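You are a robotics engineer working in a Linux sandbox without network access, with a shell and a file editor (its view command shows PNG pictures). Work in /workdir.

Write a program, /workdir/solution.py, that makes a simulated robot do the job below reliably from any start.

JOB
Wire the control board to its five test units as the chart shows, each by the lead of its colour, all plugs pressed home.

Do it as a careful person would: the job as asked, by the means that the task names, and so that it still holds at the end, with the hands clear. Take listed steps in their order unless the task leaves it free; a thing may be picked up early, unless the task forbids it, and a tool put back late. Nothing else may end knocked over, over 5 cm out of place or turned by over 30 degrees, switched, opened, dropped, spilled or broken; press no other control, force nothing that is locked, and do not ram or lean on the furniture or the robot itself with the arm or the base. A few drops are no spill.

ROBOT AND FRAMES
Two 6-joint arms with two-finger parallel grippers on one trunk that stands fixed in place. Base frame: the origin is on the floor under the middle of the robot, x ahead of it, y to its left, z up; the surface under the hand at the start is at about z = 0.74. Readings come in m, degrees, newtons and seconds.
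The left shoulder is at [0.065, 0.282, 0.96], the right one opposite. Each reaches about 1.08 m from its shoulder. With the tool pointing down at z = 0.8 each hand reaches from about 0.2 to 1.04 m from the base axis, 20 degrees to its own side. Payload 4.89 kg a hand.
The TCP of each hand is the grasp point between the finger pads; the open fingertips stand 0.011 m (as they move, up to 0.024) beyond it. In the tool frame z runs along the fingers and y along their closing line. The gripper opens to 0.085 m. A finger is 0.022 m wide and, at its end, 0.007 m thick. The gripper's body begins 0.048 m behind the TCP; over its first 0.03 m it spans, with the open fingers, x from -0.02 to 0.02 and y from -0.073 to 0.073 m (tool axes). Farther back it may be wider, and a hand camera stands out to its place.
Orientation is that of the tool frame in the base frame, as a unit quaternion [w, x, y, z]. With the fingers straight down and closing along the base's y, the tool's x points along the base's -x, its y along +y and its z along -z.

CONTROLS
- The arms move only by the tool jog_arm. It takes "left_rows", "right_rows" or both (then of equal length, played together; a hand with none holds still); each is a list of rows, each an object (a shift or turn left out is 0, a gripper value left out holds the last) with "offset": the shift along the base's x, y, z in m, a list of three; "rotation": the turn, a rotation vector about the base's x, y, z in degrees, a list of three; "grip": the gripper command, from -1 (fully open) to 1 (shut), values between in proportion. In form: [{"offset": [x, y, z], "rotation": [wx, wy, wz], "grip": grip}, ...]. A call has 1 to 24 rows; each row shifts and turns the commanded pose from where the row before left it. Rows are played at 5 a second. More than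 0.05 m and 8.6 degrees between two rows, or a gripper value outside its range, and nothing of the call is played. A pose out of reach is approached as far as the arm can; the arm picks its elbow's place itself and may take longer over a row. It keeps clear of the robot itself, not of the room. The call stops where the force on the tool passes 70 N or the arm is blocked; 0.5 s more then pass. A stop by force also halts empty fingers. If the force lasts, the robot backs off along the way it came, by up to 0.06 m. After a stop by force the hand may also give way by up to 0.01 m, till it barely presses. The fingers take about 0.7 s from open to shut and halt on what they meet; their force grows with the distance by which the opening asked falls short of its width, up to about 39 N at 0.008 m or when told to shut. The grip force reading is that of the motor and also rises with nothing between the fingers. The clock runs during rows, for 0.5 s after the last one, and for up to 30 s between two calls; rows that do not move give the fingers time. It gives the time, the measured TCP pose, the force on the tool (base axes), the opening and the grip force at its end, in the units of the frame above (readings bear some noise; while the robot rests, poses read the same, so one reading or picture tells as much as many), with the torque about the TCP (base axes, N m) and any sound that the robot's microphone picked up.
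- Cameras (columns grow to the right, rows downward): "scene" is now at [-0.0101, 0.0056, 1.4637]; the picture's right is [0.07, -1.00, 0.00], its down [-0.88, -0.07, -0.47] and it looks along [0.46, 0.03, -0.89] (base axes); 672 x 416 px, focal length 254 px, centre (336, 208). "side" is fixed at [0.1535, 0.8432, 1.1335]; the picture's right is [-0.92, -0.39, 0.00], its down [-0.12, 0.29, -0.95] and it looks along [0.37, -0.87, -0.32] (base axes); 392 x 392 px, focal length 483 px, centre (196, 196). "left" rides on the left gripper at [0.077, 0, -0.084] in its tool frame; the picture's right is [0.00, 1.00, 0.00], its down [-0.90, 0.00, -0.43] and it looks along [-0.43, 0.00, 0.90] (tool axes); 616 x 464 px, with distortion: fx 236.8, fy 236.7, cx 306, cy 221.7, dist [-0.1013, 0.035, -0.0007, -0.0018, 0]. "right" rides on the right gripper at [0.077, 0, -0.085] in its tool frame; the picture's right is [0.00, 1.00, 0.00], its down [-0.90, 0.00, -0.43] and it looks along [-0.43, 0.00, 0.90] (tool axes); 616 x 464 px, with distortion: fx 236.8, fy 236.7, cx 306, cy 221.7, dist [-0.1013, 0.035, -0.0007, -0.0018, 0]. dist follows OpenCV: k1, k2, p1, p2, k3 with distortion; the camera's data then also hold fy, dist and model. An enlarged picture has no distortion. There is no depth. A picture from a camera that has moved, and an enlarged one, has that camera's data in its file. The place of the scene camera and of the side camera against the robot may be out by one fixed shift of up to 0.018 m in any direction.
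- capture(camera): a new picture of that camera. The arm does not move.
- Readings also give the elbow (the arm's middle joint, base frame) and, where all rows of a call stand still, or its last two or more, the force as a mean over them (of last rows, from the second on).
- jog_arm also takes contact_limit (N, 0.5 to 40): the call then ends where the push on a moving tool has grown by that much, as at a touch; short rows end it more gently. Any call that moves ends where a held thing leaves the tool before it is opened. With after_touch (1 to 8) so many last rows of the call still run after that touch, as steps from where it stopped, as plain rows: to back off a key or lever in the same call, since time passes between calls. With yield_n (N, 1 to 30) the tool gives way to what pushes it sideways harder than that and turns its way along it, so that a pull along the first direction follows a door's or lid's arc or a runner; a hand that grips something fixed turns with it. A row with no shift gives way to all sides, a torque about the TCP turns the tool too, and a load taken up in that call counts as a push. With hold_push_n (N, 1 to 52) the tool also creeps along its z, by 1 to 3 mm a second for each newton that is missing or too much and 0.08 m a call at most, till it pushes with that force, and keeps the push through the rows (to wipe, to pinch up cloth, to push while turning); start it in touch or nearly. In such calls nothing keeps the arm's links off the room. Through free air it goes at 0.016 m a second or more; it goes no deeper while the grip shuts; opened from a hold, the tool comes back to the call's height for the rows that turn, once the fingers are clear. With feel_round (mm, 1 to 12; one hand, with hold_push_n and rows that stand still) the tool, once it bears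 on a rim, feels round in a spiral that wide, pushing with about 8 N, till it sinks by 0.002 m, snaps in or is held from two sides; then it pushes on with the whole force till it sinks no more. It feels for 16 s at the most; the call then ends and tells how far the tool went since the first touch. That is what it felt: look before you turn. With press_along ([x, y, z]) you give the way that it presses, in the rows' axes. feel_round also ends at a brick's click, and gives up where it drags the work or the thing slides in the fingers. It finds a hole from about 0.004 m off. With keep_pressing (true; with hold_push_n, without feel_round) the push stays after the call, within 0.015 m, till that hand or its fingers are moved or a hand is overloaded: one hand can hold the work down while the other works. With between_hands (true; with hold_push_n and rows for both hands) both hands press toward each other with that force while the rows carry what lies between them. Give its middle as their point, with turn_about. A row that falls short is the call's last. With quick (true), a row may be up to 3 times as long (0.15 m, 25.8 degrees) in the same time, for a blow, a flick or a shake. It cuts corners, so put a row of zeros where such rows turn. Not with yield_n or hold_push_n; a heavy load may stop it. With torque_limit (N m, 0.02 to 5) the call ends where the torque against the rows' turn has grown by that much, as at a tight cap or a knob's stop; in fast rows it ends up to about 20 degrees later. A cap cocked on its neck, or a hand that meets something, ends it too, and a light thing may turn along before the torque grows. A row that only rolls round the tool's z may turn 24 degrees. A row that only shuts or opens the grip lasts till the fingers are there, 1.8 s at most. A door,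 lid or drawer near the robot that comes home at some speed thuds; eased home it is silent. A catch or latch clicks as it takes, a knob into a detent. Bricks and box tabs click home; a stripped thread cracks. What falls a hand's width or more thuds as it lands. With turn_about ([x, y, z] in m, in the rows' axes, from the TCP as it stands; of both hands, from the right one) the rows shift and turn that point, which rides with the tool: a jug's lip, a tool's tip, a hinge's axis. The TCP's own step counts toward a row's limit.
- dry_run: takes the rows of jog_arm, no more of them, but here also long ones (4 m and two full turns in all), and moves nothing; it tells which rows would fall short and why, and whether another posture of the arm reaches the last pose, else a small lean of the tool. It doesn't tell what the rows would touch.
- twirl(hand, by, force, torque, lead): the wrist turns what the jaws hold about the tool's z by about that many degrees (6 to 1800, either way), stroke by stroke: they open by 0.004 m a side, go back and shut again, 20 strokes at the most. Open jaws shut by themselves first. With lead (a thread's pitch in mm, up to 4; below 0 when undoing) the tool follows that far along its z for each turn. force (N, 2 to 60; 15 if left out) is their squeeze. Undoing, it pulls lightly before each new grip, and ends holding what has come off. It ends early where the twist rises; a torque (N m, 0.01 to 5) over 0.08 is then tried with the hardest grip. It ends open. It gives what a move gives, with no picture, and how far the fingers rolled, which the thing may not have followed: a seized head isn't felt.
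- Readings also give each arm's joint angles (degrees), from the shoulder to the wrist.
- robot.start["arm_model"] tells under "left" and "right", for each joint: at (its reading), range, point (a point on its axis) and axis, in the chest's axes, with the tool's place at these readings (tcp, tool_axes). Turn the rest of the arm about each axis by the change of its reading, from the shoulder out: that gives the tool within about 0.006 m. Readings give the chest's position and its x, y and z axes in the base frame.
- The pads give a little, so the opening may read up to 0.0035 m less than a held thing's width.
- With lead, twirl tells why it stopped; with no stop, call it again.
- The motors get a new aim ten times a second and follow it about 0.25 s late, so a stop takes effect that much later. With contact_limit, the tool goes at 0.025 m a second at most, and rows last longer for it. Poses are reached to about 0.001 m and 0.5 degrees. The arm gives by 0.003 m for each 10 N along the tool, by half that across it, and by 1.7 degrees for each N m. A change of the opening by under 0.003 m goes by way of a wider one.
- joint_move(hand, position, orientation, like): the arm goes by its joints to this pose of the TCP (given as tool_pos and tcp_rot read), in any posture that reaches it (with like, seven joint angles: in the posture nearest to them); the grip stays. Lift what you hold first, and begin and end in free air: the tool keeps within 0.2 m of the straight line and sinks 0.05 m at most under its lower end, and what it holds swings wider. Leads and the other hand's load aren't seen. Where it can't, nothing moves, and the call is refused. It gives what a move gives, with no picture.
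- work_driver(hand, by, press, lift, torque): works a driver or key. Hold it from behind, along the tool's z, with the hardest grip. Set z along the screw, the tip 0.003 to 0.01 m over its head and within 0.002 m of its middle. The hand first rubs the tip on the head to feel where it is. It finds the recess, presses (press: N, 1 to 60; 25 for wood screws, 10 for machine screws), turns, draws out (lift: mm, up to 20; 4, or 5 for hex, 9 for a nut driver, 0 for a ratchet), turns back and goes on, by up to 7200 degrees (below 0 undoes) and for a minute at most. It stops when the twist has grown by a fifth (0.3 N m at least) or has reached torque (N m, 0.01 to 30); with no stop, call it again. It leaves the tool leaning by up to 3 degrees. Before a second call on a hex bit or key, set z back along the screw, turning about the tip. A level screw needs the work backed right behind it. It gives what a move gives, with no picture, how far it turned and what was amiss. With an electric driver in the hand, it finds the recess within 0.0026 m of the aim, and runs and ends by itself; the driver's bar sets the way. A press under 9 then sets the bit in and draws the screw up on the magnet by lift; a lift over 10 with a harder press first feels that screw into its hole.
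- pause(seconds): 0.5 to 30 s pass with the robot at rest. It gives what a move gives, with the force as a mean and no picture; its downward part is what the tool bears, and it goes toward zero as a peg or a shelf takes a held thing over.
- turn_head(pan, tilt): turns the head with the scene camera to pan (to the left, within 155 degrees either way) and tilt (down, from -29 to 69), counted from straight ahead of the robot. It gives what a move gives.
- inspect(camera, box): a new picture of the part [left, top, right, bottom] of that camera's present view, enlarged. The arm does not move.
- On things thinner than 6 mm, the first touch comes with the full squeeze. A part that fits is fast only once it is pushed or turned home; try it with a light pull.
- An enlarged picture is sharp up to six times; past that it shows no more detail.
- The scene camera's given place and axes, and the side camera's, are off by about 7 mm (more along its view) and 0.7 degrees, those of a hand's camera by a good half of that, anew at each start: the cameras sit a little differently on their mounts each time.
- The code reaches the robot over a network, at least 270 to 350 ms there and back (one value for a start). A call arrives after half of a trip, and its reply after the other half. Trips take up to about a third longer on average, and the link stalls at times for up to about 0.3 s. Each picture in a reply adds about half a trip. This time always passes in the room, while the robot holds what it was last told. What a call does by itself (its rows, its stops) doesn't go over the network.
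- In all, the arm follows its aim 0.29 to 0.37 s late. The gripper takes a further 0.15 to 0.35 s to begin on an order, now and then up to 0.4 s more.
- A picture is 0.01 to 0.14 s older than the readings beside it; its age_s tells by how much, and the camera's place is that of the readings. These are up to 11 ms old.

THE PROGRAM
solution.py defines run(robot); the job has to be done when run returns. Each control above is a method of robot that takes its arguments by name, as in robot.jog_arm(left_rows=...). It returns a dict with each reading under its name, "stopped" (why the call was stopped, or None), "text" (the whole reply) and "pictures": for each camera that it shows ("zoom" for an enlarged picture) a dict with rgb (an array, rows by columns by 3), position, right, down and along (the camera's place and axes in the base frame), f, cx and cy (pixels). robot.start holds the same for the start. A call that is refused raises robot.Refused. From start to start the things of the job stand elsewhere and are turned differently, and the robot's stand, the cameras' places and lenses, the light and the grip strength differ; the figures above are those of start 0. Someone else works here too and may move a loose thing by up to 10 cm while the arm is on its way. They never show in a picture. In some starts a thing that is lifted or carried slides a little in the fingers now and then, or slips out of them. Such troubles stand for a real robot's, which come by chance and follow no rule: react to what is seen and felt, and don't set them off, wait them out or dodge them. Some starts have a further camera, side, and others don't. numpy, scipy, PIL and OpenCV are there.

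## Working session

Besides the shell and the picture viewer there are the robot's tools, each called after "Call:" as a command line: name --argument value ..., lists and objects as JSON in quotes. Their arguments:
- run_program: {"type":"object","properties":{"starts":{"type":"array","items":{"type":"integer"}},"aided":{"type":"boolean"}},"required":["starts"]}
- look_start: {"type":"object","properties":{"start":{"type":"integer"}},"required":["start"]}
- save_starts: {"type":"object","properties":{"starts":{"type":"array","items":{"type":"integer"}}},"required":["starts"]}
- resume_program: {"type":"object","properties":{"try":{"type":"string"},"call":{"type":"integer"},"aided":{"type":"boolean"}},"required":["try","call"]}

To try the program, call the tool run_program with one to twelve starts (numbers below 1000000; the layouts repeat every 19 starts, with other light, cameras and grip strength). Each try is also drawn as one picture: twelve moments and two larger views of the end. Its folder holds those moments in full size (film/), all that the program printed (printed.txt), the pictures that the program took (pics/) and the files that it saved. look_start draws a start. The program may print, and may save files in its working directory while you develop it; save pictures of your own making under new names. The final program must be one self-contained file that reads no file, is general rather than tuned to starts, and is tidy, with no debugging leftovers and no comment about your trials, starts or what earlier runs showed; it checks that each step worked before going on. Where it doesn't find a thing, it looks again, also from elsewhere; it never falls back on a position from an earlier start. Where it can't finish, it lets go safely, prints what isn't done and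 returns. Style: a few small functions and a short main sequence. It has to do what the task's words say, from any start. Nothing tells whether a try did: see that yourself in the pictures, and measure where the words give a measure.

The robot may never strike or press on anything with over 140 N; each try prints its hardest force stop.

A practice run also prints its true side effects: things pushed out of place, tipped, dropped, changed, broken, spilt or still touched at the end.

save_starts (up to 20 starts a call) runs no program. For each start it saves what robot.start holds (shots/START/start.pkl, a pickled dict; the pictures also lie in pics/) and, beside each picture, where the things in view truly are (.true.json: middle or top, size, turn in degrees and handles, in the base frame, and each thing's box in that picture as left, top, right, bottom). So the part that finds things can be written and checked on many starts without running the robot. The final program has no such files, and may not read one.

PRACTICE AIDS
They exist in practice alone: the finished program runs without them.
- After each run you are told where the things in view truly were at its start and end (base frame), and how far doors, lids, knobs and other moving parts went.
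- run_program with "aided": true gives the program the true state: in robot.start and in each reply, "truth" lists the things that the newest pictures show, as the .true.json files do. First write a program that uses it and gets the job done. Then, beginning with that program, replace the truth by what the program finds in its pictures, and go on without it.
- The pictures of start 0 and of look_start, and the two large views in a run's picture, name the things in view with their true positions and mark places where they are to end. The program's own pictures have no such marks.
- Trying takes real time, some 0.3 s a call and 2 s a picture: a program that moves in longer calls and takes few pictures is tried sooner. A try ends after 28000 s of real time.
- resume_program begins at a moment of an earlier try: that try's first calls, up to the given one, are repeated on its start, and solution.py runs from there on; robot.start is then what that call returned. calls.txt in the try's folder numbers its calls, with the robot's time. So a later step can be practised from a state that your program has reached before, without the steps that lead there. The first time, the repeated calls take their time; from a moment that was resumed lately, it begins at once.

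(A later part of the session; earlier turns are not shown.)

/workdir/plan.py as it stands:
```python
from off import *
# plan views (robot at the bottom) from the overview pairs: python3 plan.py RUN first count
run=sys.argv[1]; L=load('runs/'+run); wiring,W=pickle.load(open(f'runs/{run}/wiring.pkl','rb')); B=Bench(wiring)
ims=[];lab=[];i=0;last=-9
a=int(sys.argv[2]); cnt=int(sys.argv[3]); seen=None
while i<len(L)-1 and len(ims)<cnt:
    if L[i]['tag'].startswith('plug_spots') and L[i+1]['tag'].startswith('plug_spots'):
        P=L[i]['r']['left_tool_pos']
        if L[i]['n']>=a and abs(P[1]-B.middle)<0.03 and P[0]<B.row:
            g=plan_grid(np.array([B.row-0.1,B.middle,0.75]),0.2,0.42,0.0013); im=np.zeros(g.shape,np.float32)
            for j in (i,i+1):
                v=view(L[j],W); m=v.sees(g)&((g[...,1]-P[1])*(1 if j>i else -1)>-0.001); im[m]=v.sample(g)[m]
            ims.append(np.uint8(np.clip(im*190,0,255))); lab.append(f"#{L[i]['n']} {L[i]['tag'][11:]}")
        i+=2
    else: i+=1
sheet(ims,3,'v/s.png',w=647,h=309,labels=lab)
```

Call:
run_program --starts '[8,9,10,11,12,13]' --aided true

```text
start 8: the program ran to its end; ended at 1292 s after 751 calls; force stops 0; side effects: none; picture: runs/012_start8/film.png
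truly, at the start (base frame, m): brown lead middle [0.43, -0.079, 0.743]; brown plug middle [0.381, 0.016, 0.746], turned 17.0 degrees; brown plug middle [0.427, 0.03, 0.747], turned 17.0 degrees; red lead middle [0.316, -0.273, 0.743]; red plug middle [0.306, -0.164, 0.746], turned -7.0 degrees; red plug middle [0.353, -0.171, 0.746], turned -7.0 degrees; yellow lead middle [0.346, 0.252, 0.743]; yellow plug middle [0.375, 0.356, 0.746], turned -28.0 degrees; yellow plug middle [0.417, 0.334, 0.746], turned -28.0 degrees; white lead middle [0.403, 0.083, 0.748]; white plug middle [0.384, 0.169, 0.746], turned -6.0 degrees; white plug middle [0.432, 0.164, 0.746], turned -6.0 degrees; blue lead middle [0.26, -0.04, 0.743]; blue plug middle [0.286, 0.065, 0.746], turned -27.0 degrees; blue plug middle [0.329, 0.044, 0.746], turned -27.0 degrees; thumb bolt middle [0.525, 0.48, 0.763], turned -90.0 degrees
truly, at the end (base frame, m): brown lead middle [0.435, -0.076, 0.743]; brown plug middle [0.412, 0.026, 0.746], turned 5.0 degrees; brown plug middle [0.429, 0.031, 0.746], turned 15.0 degrees; red lead middle [0.513, 0.167, 0.826]; red plug middle [0.5, 0.3, 0.788], turned -90.0 degrees; red plug middle [0.5, 0.07, 0.788], turned 91.0 degrees; yellow lead middle [0.483, -0.003, 0.797]; yellow plug middle [0.5, -0.07, 0.788], turned 90.0 degrees; yellow plug middle [0.5, 0.102, 0.788], turned -91.0 degrees; white lead middle [0.526, -0.042, 0.851]; white plug middle [0.499, -0.13, 0.789], turned 91.0 degrees; white plug middle [0.499, 0.006, 0.788], turned 90.0 degrees; blue lead middle [0.534, -0.08, 0.842]; blue plug middle [0.5, 0.037, 0.788], turned 91.0 degrees; blue plug middle [0.5, -0.19, 0.788], turned 91.0 degrees; spares carton middle [0.405, -0.35,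 0.75], turned -85.0 degrees
t=1292.3 calls=751 wall=1940 white: plug is not seen between the pads; brown lead: something is in the fingers' way; brown lead: something is in the fingers' way; brown lead: something is in the fingers' way; brown lead: something is in the fingers' way; brown lead: something is in the fingers' way; brown lead: something is in the fingers' way; brown lead: something is in the fingers' way; brown lead: something is in the fingers' way; brown lead: something is in the fingers' way; brown lead: something is in the fingers' way; brown lead: something is in the fingers' way; brown lead: something is in the fingers' way; CAP 751 1940s

start 9: the program ran to its end; ended at 1139 s after 751 calls; force stops 0; side effects: wr red lead a on the floor; wr red lead b on the floor; picture: runs/012_start9/film.png
truly, at the start (base frame, m): brown lead middle [0.323, -0.196, 0.743]; brown plug middle [0.322, -0.088, 0.746], turned -13.0 degrees; brown plug middle [0.369, -0.098, 0.746], turned -13.0 degrees; red lead middle [0.236, -0.137, 0.743]; red plug middle [0.212, -0.03, 0.746], turned 0.0 degrees; red plug middle [0.26, -0.031, 0.747], turned 0.0 degrees; yellow lead middle [0.249, 0.185, 0.743]; yellow plug middle [0.239, 0.293, 0.746], turned -8.0 degrees; yellow plug middle [0.287, 0.286, 0.746], turned -8.0 degrees; white lead middle [0.344, 0.075, 0.743]; white plug middle [0.332, 0.183, 0.746], turned -6.0 degrees; white plug middle [0.379, 0.178, 0.746], turned -6.0 degrees; blue lead middle [0.269, -0.024, 0.743]; blue plug middle [0.243, 0.051, 0.746], turned 16.0 degrees; blue plug middle [0.29, 0.065, 0.746], turned 16.0 degrees; wiring chart middle [0.693, -0.046, 0.873], turned -94.0 degrees
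truly, at the end (base frame, m): brown lead middle [0.497, 0.107, 0.822]; brown plug middle [0.45, 0.084, 0.788], turned 91.0 degrees; brown plug middle [0.45, 0.171, 0.789], turned -90.0 degrees; red lead middle [0.234, -0.122, 0.016]; red plug middle [0.188, -0.227, 0.008], turned 28.0 degrees; red plug middle [0.211, -0.214, 0.008], turned -49.0 degrees; yellow lead middle [0.456, -0.02, 0.818]; yellow plug middle [0.45, 0.052, 0.788], turned -89.0 degrees; yellow plug middle [0.45, -0.12, 0.788], turned 91.0 degrees; white lead middle [0.5, -0.125, 0.826]; white plug middle [0.45, -0.18, 0.788], turned 91.0 degrees; white plug middle [0.45, -0.044, 0.788], turned -89.0 degrees; blue lead middle [0.438, -0.152, 0.806]; blue plug middle [0.45, -0.012, 0.789], turned 87.0 degrees; blue plug middle [0.45, -0.24, 0.788], turned 90.0 degrees; wiring chart middle [0.693, -0.046, 0.873], turned -94.0 degrees
t=1138.4 calls=751 wall=1883 blue: plug cannot be seated as it is held; yellow: plug has moved; brown: plug cannot be seated as it is held; red lead: no plug was found that can be taken; red lead: no plug was found that can be taken; red lead: no plug was found that can be taken; red lead: no plug was found that can be taken; red lead: no plug was found that can be taken; red lead: no plug was found that can be taken; red lead: no plug was found that can be taken; red lead: no plug was found that can be taken; red lead: no plug was found that can be taken; red lead: no plug was found that can be taken; red lead: no plug was found that can be taken; red lead: no plug was found that can be taken; red lead: no plug was found that can be taken; red lead: no plug was found that can be taken; red lead: no plug was found that can be taken; red lead: no plug was found that can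 be taken; red lead: no plug was found that can

start 10: the program ran to its end; ended at 1436 s after 751 calls; force stops 0; side effects: wr red lead a is still touched; picture: runs/012_start10/film.png
truly, at the start (base frame, m): brown lead middle [0.42, -0.083, 0.743]; brown plug middle [0.375, 0.016, 0.746], turned 11.0 degrees; brown plug middle [0.422, 0.026, 0.747], turned 11.0 degrees; red lead middle [0.287, -0.175, 0.743]; red plug middle [0.292, -0.066, 0.746], turned -16.0 degrees; red plug middle [0.338, -0.079, 0.746], turned -16.0 degrees; yellow lead middle [0.355, 0.242, 0.743]; yellow plug middle [0.387, 0.345, 0.746], turned -30.0 degrees; yellow plug middle [0.428, 0.321, 0.746], turned -30.0 degrees; white lead middle [0.4, 0.083, 0.743]; white plug middle [0.381, 0.157, 0.746], turned -8.0 degrees; white plug middle [0.429, 0.15, 0.746], turned -8.0 degrees; blue lead middle [0.269, 0.059, 0.743]; blue plug middle [0.287, 0.166, 0.746], turned -23.0 degrees; blue plug middle [0.332, 0.147, 0.746], turned -23.0 degrees; thumb bolt middle [0.525, 0.48, 0.763], turned -90.0 degrees
truly, at the end (base frame, m): brown lead middle [0.503, 0.168, 0.778]; brown plug middle [0.415, 0.285, 0.748], turned 100.0 degrees; brown plug middle [0.5, 0.134, 0.788], turned 90.0 degrees; red lead middle [0.534, 0.176, 0.849]; red plug middle [0.5, 0.299, 0.799], turned 92.0 degrees; red plug middle [0.498, 0.069, 0.789], turned 91.0 degrees; yellow lead middle [0.498, 0.04, 0.821]; yellow plug middle [0.5, 0.102, 0.788], turned -90.0 degrees; yellow plug middle [0.499, -0.069, 0.789], turned -90.0 degrees; white lead middle [0.533, -0.052, 0.848]; white plug middle [0.499, -0.129, 0.789], turned 91.0 degrees; white plug middle [0.5, 0.005, 0.789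], turned 89.0 degrees; blue lead middle [0.502, -0.099, 0.808]; blue plug middle [0.5, 0.037, 0.788], turned 90.0 degrees; blue plug middle [0.5, -0.188, 0.789], turned 90.0 degrees; thumb bolt middle [0.525, 0.48, 0.763], turned -90.0 degrees
t=1436.3 calls=751 wall=2225 yellow: plug did not go in; yellow: plug cannot be seated as it is held; brown lead: something is in the fingers' way; brown lead: something is in the fingers' way; brown lead: something is in the fingers' way; brown lead: something is in the fingers' way; brown lead: something is in the fingers' way; brown lead: something is in the fingers' way; brown lead: something is in the fingers' way; brown lead: something is in the fingers' way; brown lead: something is in the fingers' way; brown lead: something is in the fingers' way; brown: plug cannot be seated as it is held; CAP 751 2225s

start 11: the program ran to its end; ended at 776 s after 404 calls; force stops 1, the hardest at 75 N; side effects: none; picture: runs/012_start11/film.png
truly, at the start (base frame, m): brown lead middle [0.365, -0.16, 0.743]; brown plug middle [0.367, -0.05, 0.746], turned -16.0 degrees; brown plug middle [0.414, -0.063, 0.746], turned -15.0 degrees; red lead middle [0.294, -0.22, 0.743]; red plug middle [0.284, -0.111, 0.746], turned -7.0 degrees; red plug middle [0.329, -0.118, 0.746], turned -10.0 degrees; yellow lead middle [0.39, 0.2, 0.743]; yellow plug middle [0.35, 0.301, 0.746], turned 9.0 degrees; yellow plug middle [0.398, 0.308, 0.746], turned 9.0 degrees; white lead middle [0.424, 0.116, 0.744]; white plug middle [0.383, 0.216, 0.746], turned 12.0 degrees; white plug middle [0.43, 0.226, 0.746], turned 12.0 degrees; blue lead middle [0.302, -0.037, 0.743]; blue plug middle [0.296, 0.062, 0.746],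 turned -19.0 degrees; blue plug middle [0.342, 0.046, 0.746], turned -19.0 degrees; wiring chart middle [0.718, -0.072, 0.873], turned -88.0 degrees
truly, at the end (base frame, m): brown lead middle [0.55, 0.119, 0.816]; brown plug middle [0.499, 0.084, 0.788], turned 90.0 degrees; brown plug middle [0.498, 0.17, 0.789], turned -90.0 degrees; red lead middle [0.49, 0.132, 0.863]; red plug middle [0.5, 0.25, 0.789], turned 89.0 degrees; red plug middle [0.499, 0.02, 0.788], turned 91.0 degrees; yellow lead middle [0.495, -0.04, 0.817]; yellow plug middle [0.5, -0.12, 0.788], turned 92.0 degrees; yellow plug middle [0.5, 0.052, 0.788], turned -90.0 degrees; white lead middle [0.549, -0.128, 0.826]; white plug middle [0.499, -0.18, 0.789], turned 90.0 degrees; white plug middle [0.5, -0.045, 0.788], turned -91.0 degrees; blue lead middle [0.521, -0.138, 0.844]; blue plug middle [0.5, -0.013, 0.789], turned 89.0 degrees; blue plug middle [0.499, -0.238, 0.789], turned 90.0 degrees; frame wheel middle [0.44, 0.43, 0.769], turned -90.0 degrees
t=776.1 calls=404 wall=1248 blue: plug cannot be seated as it is held; All five leads are plugged in.

start 12: the program ran to its end; ended at 1364 s after 751 calls; force stops 0; side effects: none; picture: runs/012_start12/film.png
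truly, at the start (base frame, m): brown lead middle [0.313, -0.11, 0.747]; brown plug middle [0.309, -0.003, 0.747], turned -10.0 degrees; brown plug middle [0.356, -0.011, 0.747], turned -10.0 degrees; red lead middle [0.304, -0.254, 0.743]; red plug middle [0.294, -0.145, 0.746], turned -8.0 degrees; red plug middle [0.342, -0.152, 0.746], turned -8.0 degrees; yellow lead middle [0.321, 0.229, 0.743]; yellow plug middle [0.313, 0.337, 0.746], turned -8.0 degrees; yellow plug middle [0.36, 0.33, 0.746], turned -9.0 degrees; white lead middle [0.352, 0.042, 0.744]; white plug middle [0.322, 0.092, 0.746], turned 19.0 degrees; white plug middle [0.368, 0.108, 0.746], turned 19.0 degrees; blue lead middle [0.229, -0.107, 0.743]; blue plug middle [0.225, 0.002, 0.746], turned -11.0 degrees; blue plug middle [0.272, -0.007, 0.746], turned -11.0 degrees; wiring chart middle [0.723, -0.007, 0.873], turned -91.0 degrees
truly, at the end (base frame, m): brown lead middle [0.44, 0.104, 0.795]; brown plug middle [0.45, 0.084, 0.789], turned 90.0 degrees; brown plug middle [0.449, 0.17, 0.788], turned -89.0 degrees; red lead middle [0.394, 0.02, 0.779]; red plug middle [0.45, 0.02, 0.788], turned 90.0 degrees; red plug middle [0.261, 0.106, 0.746], turned -123.0 degrees; yellow lead middle [0.435, -0.053, 0.805]; yellow plug middle [0.45, -0.12, 0.789], turned 89.0 degrees; yellow plug middle [0.451, 0.052, 0.789], turned -90.0 degrees; white lead middle [0.472, -0.153, 0.833]; white plug middle [0.449, -0.179, 0.789], turned 90.0 degrees; white plug middle [0.45, -0.044, 0.788], turned -90.0 degrees; blue lead middle [0.43, -0.144, 0.81]; blue plug middle [0.45, -0.013, 0.788], turned 90.0 degrees; blue plug middle [0.45, -0.24, 0.788], turned 88.0 degrees; frame wheel middle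 [0.39, 0.43, 0.769], turned -90.0 degrees
t=1363.6 calls=751 wall=2237 blue: plug cannot be seated as it is held; blue: plug cannot be seated as it is held; blue: plug cannot be seated as it is held; yellow: fingers missed the plug; brown: plug cannot be seated as it is held; red: plug cannot be seated as it is held; red: plug cannot be seated as it is held; red: plug cannot be seated as it is held; red: plug cannot be seated as it is held; red: plug cannot be seated as it is held; CAP 751 2237s

start 13: the program ran to its end; ended at 1425 s after 751 calls; force stops 0; side effects: wr brown lead a is still touched; wr red lead is still touched; picture: runs/012_start13/film.png
truly, at the start (base frame, m): brown lead middle [0.336, -0.205, 0.744]; brown plug middle [0.331, -0.095, 0.746], turned -10.0 degrees; brown plug middle [0.377, -0.106, 0.746], turned -10.0 degrees; red lead middle [0.324, -0.227, 0.745]; red plug middle [0.235, -0.169, 0.746], turned 39.0 degrees; red plug middle [0.271, -0.127, 0.747], turned 38.0 degrees; yellow lead middle [0.241, 0.242, 0.743]; yellow plug middle [0.277, 0.344, 0.746], turned -32.0 degrees; yellow plug middle [0.318, 0.319, 0.746], turned -32.0 degrees; white lead middle [0.349, 0.075, 0.743]; white plug middle [0.323, 0.181, 0.746], turned 1.0 degrees; white plug middle [0.371, 0.182, 0.746], turned 1.0 degrees; blue lead middle [0.255, -0.076, 0.743]; blue plug middle [0.228, -0.004, 0.746], turned -10.0 degrees; blue plug middle [0.275, -0.012, 0.746], turned -10.0 degrees; wiring chart middle [0.72, 0.061, 0.873], turned -82.0 degrees
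truly, at the end (base frame, m): brown lead middle [0.499, 0.114, 0.805]; brown plug middle [0.45, 0.084, 0.788], turned 91.0 degrees; brown plug middle [0.45, 0.17, 0.788], turned -90.0 degrees; red lead middle [0.412, 0.084, 0.786]; red plug middle [0.45, 0.02, 0.788], turned -89.0 degrees; red plug middle [0.285, 0.111, 0.747], turned -110.0 degrees; yellow lead middle [0.439, -0.047, 0.796]; yellow plug middle [0.45, -0.121, 0.789], turned 90.0 degrees; yellow plug middle [0.45, 0.052, 0.788], turned -91.0 degrees; white lead middle [0.441, -0.139, 0.799]; white plug middle [0.45, -0.18, 0.788], turned 91.0 degrees; white plug middle [0.45, -0.044, 0.788], turned -91.0 degrees; blue lead middle [0.446, -0.111, 0.824]; blue plug middle [0.45, -0.012, 0.788], turned -90.0 degrees; blue plug middle [0.45, -0.24, 0.788], turned 91.0 degrees; wiring chart middle [0.72, 0.061, 0.873], turned -82.0 degrees
t=1424.8 calls=751 wall=2467 white: fingers missed the plug; white: plug did not go in; blue: plug has moved; blue: plug has moved; blue: plug has moved; blue: hand did not get through (None); red: plug cannot be seated as it is held; red: plug cannot be seated as it is held; red: plug cannot be seated as it is held; red: plug cannot be seated as it is held; red: plug cannot be seated as it is held; red: plug cannot be seated as it is held; red: plug cannot be seated as it is held; red: plug cannot be seated as it is held; red: plug cannot be seated as it is held; CAP 751 2467s
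```

```bash
cd /workdir; for s in 8 9; do echo "== $s"; python3 ev.py 012_start$s 0 470 | cut -c1-260; done
```

```text
== 8

#29 x x x x 
#52 | p26 white[.384 .168 .748][85 5 -6] q0.88 e2 s:0,8,37,.007 | ag27 q.99 h28 q.81[.6 .2 -3.5]t2 alt.40 in:True 
#81 | p34 white[.364 -.000 .750][128 22 -88] q0.68 e1 s:270,0,37,.007 | ag35 q.78 h36 q.10[.3 -.2 .2]t5 alt-.00 >>the plug is not seen between the p LAY_DOWN 
#111 x | p42 white[.350 -.045 .747][166 -3 29] q0.84 e1 s:0,-24,49,.004 | ag43 q1.06 h44 q.92[.1 -.3 -0 ]t3 alt.43 in:True 
#144 | p48 blue[.328 .044 .746][62 -2 -1] q1.11 e1 s:0,0,37,.005 | ag49 q1.13 h50 q.95[.1 -.1 -.2]t0 alt.52 in:True 
#174 | p54 blue[.424 -.238 .747][-114 -0 74] q1.0 e0 s:None m:270,32,55,-.001 | ag55 q1.17 h56 q.82[-.8 -.4 .9]t-0 alt.73 in:True 
#200 | p60 yellow[.375 .356 .746][61 0 -3] q1.21 e1 s:0,0,37,.005 | ag61 q.98 h62 q.81[-.5 .3 -.3]t-0 alt.43 in:True 
#228 | p66 yellow[.388 .054 .748][112 3 -69] q0.92 e0 s:270,-24,49,.007 | ag67 q1.08 h68 q.60[.2 -.2 1.1]t-0 alt.37 in:True 
#256 | p72 brown[.429 .030 .747][106 2 -3] q0.87 e1 s:None x 
#268 
#271 
#274 x m:0,-16,55,-.001 | ag83 q1.11 >>something is in the fingers' way 
#288 x | p89 brown[.429 .031 .747 ][106 2 -3] q0.91 e1 s:None 
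#299 
#302 
#305 x x m:180,-16,55,-.001 | ag100 q1.00 >>something is in the fingers' way 
#324 | p104 brown[.429 .030 .748 ][106 4 -3] q0.92 e2 s:None x 
#336 
#339 
#342 x m:0,-16,55,-.001 | ag115 q1.00 >>something is in the fingers' way 
#356 x | p121 brown[.429 .030 .747][106 2 -3] q0.89 e1 s:None 
#367 
#370 
#373 x x m:0,-16,55,-.001 | ag132 q1.16 >>something is in the fingers' way 
#391 | p136 brown[.429 .030 .747][106 2 -3] q0.89 e2 s:None x 
#402 
#405 
#408 x x m:0,-16,55,-.001 | ag149 q1.05 >>something is in the fingers' way 
#428 x | p155 brown[.429 .031 .746][106 2 -2] q0.91 e1 s:None 
#439 
#442 
#445 x x m:0,-16,55,-.001 | ag166 q1.08 >>something is in the fingers' way 
#463 | p170 brown[.429 .030 .747][106 4 -3] q0.92 e2 s:None
== 9

#31 x x x | p21 white[.331 .183 .748][84 3 -9] q0.76 e2 s:0,8,37,.007 | ag22 q.98 h23 q.85[-.7 0 -1.7]t1 alt.44 in:True 
#74 x | p29 white[.346 -.043 .748][143 12 88] q0.71 e2 s:270,0,43,.007 | ag30 q.67 h31 q.29[-.5 .3 -1.7]t3 alt.07 in:True 
#109 | p35 blue[.289 .063 .748 ][105 1 -4] q0.88 e2 s:0,0,37,.005 | ag36 q1.03 h37 q1.05[-.8 .4 .3]t0 alt.58 in:True 
#139 | p41 blue[.345 -.157 .746][158 -2 2] q1.02 e2 s:None m:0,0,55,-.001 | ag42 q1.24 h43 q1.22[-1.1 -0 -1.6]t7 alt.68 >>the plug cannot be seated as it is LAY_DOWN 
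#168 | p47 blue[.263 -.156 .745][164 -1 1] q0.92 e1 s:0,0,43,.005 | ag48 q.99 h49 q1.15[0 -0 -1.8]t2 alt.68 in:True 
#197 | p53 yellow[.286 .286 .747][83 -0 -7] q0.97 e1 s:0,8,37,.007 | ag54 q1.14 h55 q1.00[-1.4 -.6 1.3]t-0 alt.53 in:True 
#228 | p59 yellow[.289 -.128 .751][-150 -4 25] q0.93 e2 s:0,0,43,.003 | ag60 q.29 >>the plug has moved 
#241 | p64 yellow[.289 -.128 .751][-151 -5 26] q0.96 e1 s:0,-16,49,.007 | ag65 q1.19 h66 q1.04[-1.1 -.8 -.2]t2 alt.61 in:True 
#271 | p70 brown[.321 -.087 .747][78 1 1] q1.01 e1 s:180,0,37,.005 | ag71 q1.25 <thud, thud#289> h72 q1.08[-.9 .4 -.2]t0 alt.39 in:True 
#304 | p76 brown[.317 .164 .748][167 0 90] q0.91 e2 s:None m:270,0,55,.005 | ag77 q1.12 >>the plug cannot be seated as it is LAY_DOWN 
#326 | p81 brown[.281 .172 .751][175 11 84] q0.81 e0 s:270,8,37,.007 | ag82 q.98 h83 q.69[-.7 .2 -4.2]t4 alt.38 in:True 
#355 
#358 
#361 
#364 >>no plug was found that can be take 
#367 
#370 
#373 
#376 >>no plug was found that can be take 
#379 
#382 
#385 
#388 >>no plug was found that can be take 
#391 
#394 
#397 
#400 >>no plug was found that can be take 
#403 
#406 
#409 
#412 >>no plug was found that can be take 
#415 
#418 
#421 
#424 >>no plug was found that can be take 
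#427 
#430 
#433 
#436 >>no plug was found that can be take 
#439 
#442 
#445 
#448 >>no plug was found that can be take 
#451 
#454 
#457 
#460 >>no plug was found that can be take 
#463 
#466 
#469
```

```bash
cd /workdir; python3 plan.py 012_start9 0 9
```

```text
(no output)
```

View /workdir/v/s.png

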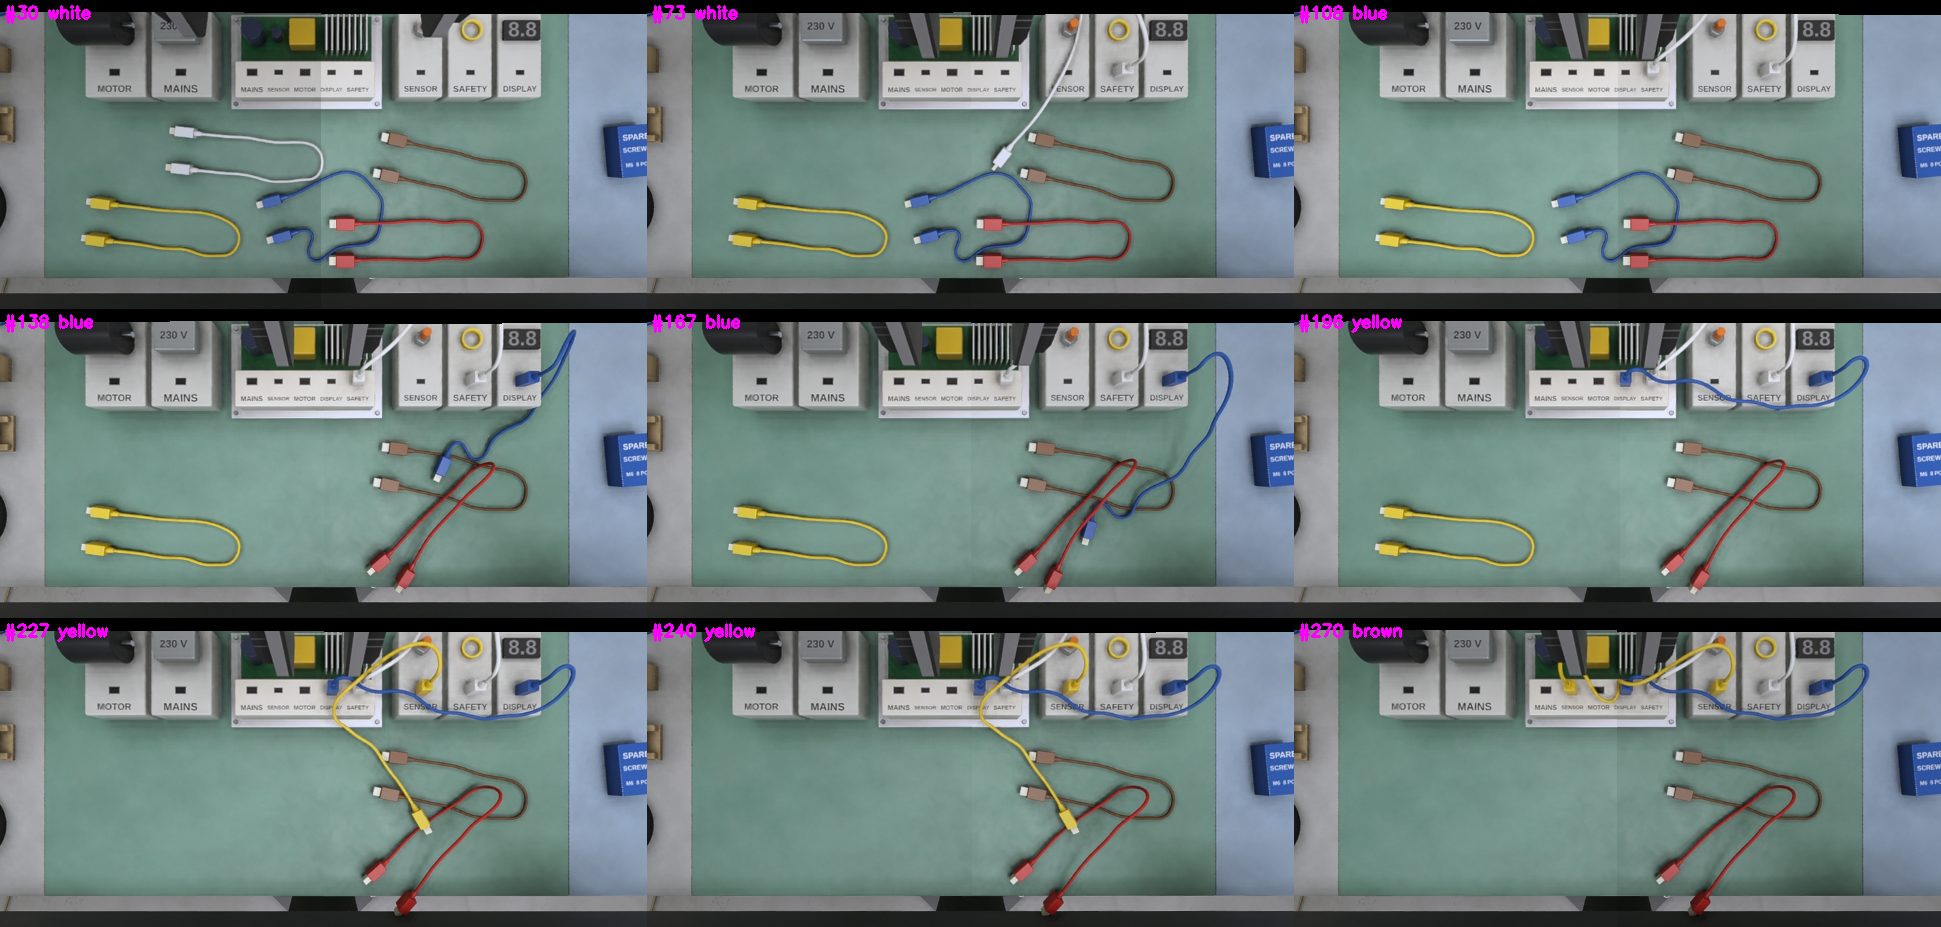

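```bash
cd /workdir; for s in 12 13; do echo "== $s"; python3 ev.py 012_start$s 0 700 | cut -c1-230 | grep -v '^#[0-9]* *$'; done
```

```text
== 12

#31 x x x | p21 white[.322 .093 .745][109 -3 -24] q0.7 e1 s:180,16,37,.002 | ag22 q.87 h23 q.45[5.7 -.1 -1.4]t6 alt.40 in:True 
#75 | p29 white[.333 -.181 .754][-172 26 64] q0.54 e1 s:270,0,37,.007 | ag30 q.33 h31 q.26[-.8 1.3 .4]t-1 alt.05 in:True 
#110 | p35 blue[.272 -.006 .746][80 -2 -6] q1.01 e1 s:180,0,43,.005 | ag36 q1.02 h37 q1.04[-1 .5 -.5]t1 alt.54 in:True 
#147 | p41 blue[.325 -.049 .748][163 8 -20] q0.89 e2 s:None m:0,8,43,.005 | ag42 q1.02 >>the plug cannot be seated as it is LAY_DOWN 
#171 | p46 blue[.281 .064 .748][127 1 -66] q1.07 e1 s:None m:270,-16,43,.005 | ag47 q1.09 >>the plug cannot be seated as it is LAY_DOWN 
#197 | p51 blue[.280 .066 .747][126 -1 -66] q1.04 e1 s:None m:90,-24,43,.005 | ag52 q1.01 >>the plug cannot be seated as it is LAY_DOWN UNPLUG TAKE_SEATED <pop#227> h53 q.99[-1.3 -.4 .5]t0 alt.53 in:True 
#242 | p57 blue[.263 -.212 .745][150 -3 -89] q1.09 e1 s:270,0,43,.005 | ag58 q1.04 h59 q.70[-.2 .3 -.7]t2 alt.46 in:True 
#272 | p63 yellow[.313 .337 .746][82 0 -8] q0.93 e1 s:0,0,37,.005 | ag64 q.78 h65 q.93[-.2 -.2 -1.2]t1 alt.50 in:True 
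#305 | p69 yellow[.404 .016 .747][92 -1 -47] q0.8 e1 s:None m:None UNPLUG TAKE_SEATED <pop#316> h70 q.92[-.5 -.3 -.9]t1 alt.51 in:True 
#330 | p74 yellow[.389 -.011 .748][106 5 84] q0.73 e2 s:None m:None UNPLUG TAKE_SEATED <pop#341> h75 q.92[-1 -0 -.3]t1 alt.51 in:True 
#355 | p79 yellow[.384 -.012 .748][108 5 -87] q0.74 e2 s:None m:270,-24,43,-.001 | ag80 q.91 <STOP#370 stopped in row 2 (left hand): the held thing left the tool; the commanded pose is now the > >>the fingers missed the plug UNPLU
#393 | p85 yellow[.377 -.018 .747][111 1 -85] q0.81 e2 s:None m:270,-24,43,-.001 | ag86 q.88 h87 q.41[.7 1.1 1 ]t2 alt.43 in:True 
#424 | p91 brown[.308 -.004 .746][80 1 1] q1.08 e1 s:0,0,37,.005 | ag92 q1.19 h93 q1.13[-.1 .4 -2 ]t1 alt.52 in:True 
#454 | p97 brown[.402 -.013 .749][-98 1 -66] q1.02 e1 s:None m:None UNPLUG TAKE_SEATED <pop#465> h98 q1.10[-1.3 -.6 1.2]t0 alt.49 in:False h99 q1.17[-1.8 -.5 2.5]t-0 alt.51 SWEEP_MOUTH in:True 
#490 | p103 brown[.314 .239 .746][124 2 -3] q1.23 e1 s:180,0,43,.005 | ag104 q1.30 h105 q1.16[-.8 .5 -1.5]t17 alt.54 >>the plug cannot be seated as it is LAY_DOWN 
#519 | p109 brown[.259 .179 .746 ][152 -3 -0] q1.28 e1 s:0,0,43,.005 | ag110 q1.33 h111 q1.26[-.7 -.1 .2]t0 alt.55 in:True 
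#548 | p115 red[.294 -.145 .747][83 1 -3] q1.08 e1 s:180,8,37,.002 | ag116 q1.33 h117 q1.04[-.2 .2 -2.7]t2 alt.52 in:True 
#588 | p121 red[.37 .185 .747][104 2 -2] q0.97 e1 s:None m:0,-8,55,.001 | ag122 q1.16 >>the plug cannot be seated as it is LAY_DOWN 
#613 | p126 red[.258 .118 .745][142 -5 4] q1.3 e1 s:0,-8,37,.002 | ag127 q1.34 >>the plug cannot be seated as it is LAY_DOWN 
#637 | p131 red[.256 .11 .744][145 -5 3] q1.28 e1 s:0,-8,37,.002 | ag132 q1.22 >>the plug cannot be seated as it is LAY_DOWN UNPLUG TAKE_SEATED <pop#667> h133 q1.02[-.9 .3 2.2]t0 alt.42 in:True 
#682 | p137 red[.278 .135 .745][136 -1 -2] q1.28 e0 s:None m:0,-8,43,.001 | ag138 q1.32 >>the plug cannot be seated as it is LAY_DOWN
== 13

#31 x x | p19 white[.323 .180 .749 ][91 2 -10] q0.76 e3 s:0,8,37,.007 | ag20 q1.08 <STOP#55 stopped in row 4 (left hand): the held thing left the tool; the commanded pose is now the > >>the fingers missed the plug 
#59 | p24 white[.316 .184 .748][95 6 -13] q0.77 e3 s:0,8,31,.007 | ag25 q1.03 h26 q.89[-2.1 .8 .7]t-5 alt.53 in:True 
#90 x x | p34 white[.325 -.04 .747][122 4 -89] q0.77 e1 s:270,0,43,.004 | ag35 q.84 h36 q.10[-.1 -.2 1.5]t-21 alt.36 in:False h37 q.95[-2.3 -0 3.6]t-2 alt.49 SWEEP_MOUTH in:False h38 q.93[-2 -.5 3.4]t-2 alt.54 SWEEP_MOUTH in:False
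#153 | p42 white[.260 -.100 .747][-170 3 18] q0.75 e0 s:0,-16,37,.005 | ag43 q.54 h44 q.77[-.5 .7 -1.1]t1 alt.34 in:True 
#183 | p48 blue[.257 -.012 .746][89 -2 1] q0.94 e0 s:180,0,37,.005 | ag49 q1.10 h50 q1.00[-1.3 .2 -.2]t0 alt.56 in:True 
#215 | p54 blue[.319 -.134 .753][-172 18 41] q0.71 e1 s:0,-8,43,.005 | ag55 q.55 >>the plug has moved 
#228 | p59 blue[.320 -.134 .752][-172 17 41] q0.67 e1 s:0,-16,43,.007 | ag60 q.94 >>the plug has moved 
#241 | p64 blue[.320 -.134 .751][-172 16 41] q0.66 e2 s:0,-16,43,.005 | ag65 q1.00 >>the plug has moved UNPLUG TAKE_SEATED >>the hand did not get through (None 
#257 | p69 blue[.32 -.134 .752][-172 17 41] q0.68 e1 s:0,0,49,.004 | ag70 q.43 h71 q.73[-2.1 -.2 1.7]t7 alt.65 in:False h72 q.82[-2.7 .1 3.1]t-1 alt.53 SWEEP_MOUTH in:True 
#295 | p76 yellow[.277 .344 .745][57 -1 -4] q1.23 e1 s:0,0,31,.005 | ag77 q.86 h78 q.82[-2.4 -.2 3.6]t-1 alt.52 in:True 
#327 | p82 yellow[.272 -.056 .746][173 0 -88] q0.85 e0 s:270,0,43,.004 | ag83 q.92 h84 q.63[0 .9 -.3]t0 alt.46 in:True 
#359 | p88 brown[.333 -.095 .746][81 0 -5] q1.05 e1 s:0,0,37,.005 | ag89 q1.31 h90 q1.20[-1.8 .7 -1 ]t1 alt.57 in:True 
#392 | p94 brown[.329 .009 .750][-123 10 -82] q1.15 e1 s:270,0,43,.007 | ag95 q1.19 h96 q.88[.1 1.2 .4]t-2 alt.49 in:True 
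#421 | p100 red[.260 -.146 .747 ][-102 -4 -1] q1.01 e2 s:0,0,37,.005 | ag101 q1.16 h102 q1.19[-.9 .4 -1.9]t1 alt.55 in:True 
#452 | p106 red[.361 .024 .749][-143 18 2] q1.08 e1 s:0,8,37,.003 | ag107 q1.18 >>the plug cannot be seated as it is LAY_DOWN 
#479 | p111 red[.273 .107 .746][170 -0 3] q1.07 e1 s:None m:0,0,43,.003 | ag112 q1.21 >>the plug cannot be seated as it is LAY_DOWN 
#505 | p116 red[.273 .110 .745][169 -1 4] q1.07 e2 s:None m:0,0,43,.005 | ag117 q1.23 >>the plug cannot be seated as it is LAY_DOWN UNPLUG TAKE_SEATED <pop#533> h118 q1.04[-1.6 .8 .1]t-0 alt.52 in:True 
#549 | p122 red[.317 .094 .747][174 8 0] q0.98 e1 s:None m:0,0,43,.003 | ag123 q1.25 >>the plug cannot be seated as it is LAY_DOWN 
#574 | p127 red[.260 .104 .747][171 -0 12] q1.0 e2 s:None m:0,-8,43,.005 | ag128 q1.08 >>the plug cannot be seated as it is LAY_DOWN 
#600 | p132 red[.273 .117 .745][165 -2 3] q1.05 e0 s:None m:180,-8,43,.001 | ag133 q1.20 >>the plug cannot be seated as it is LAY_DOWN UNPLUG TAKE_SEATED <pop#626> h134 q1.04[-1 .4 .4]t-0 alt.53 in:True 
#641 | p138 red[.309 .092 .748][173 9 4] q0.98 e1 s:None m:180,0,43,.005 | ag139 q1.37 >>the plug cannot be seated as it is LAY_DOWN 
#667 | p143 red[.298 .116 .746][172 -0 3] q1.12 e1 s:None m:0,0,55,.005 | ag144 q1.18 >>the plug cannot be seated as it is LAY_DOWN 
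#693 | p148 red[.255 .128 .745][156 -4 4] q1.16 e1 s:None m:0,0,43,.005
```

```bash
cd /workdir; python3 plan.py 012_start12 0 15
```

```text
(no output)
```

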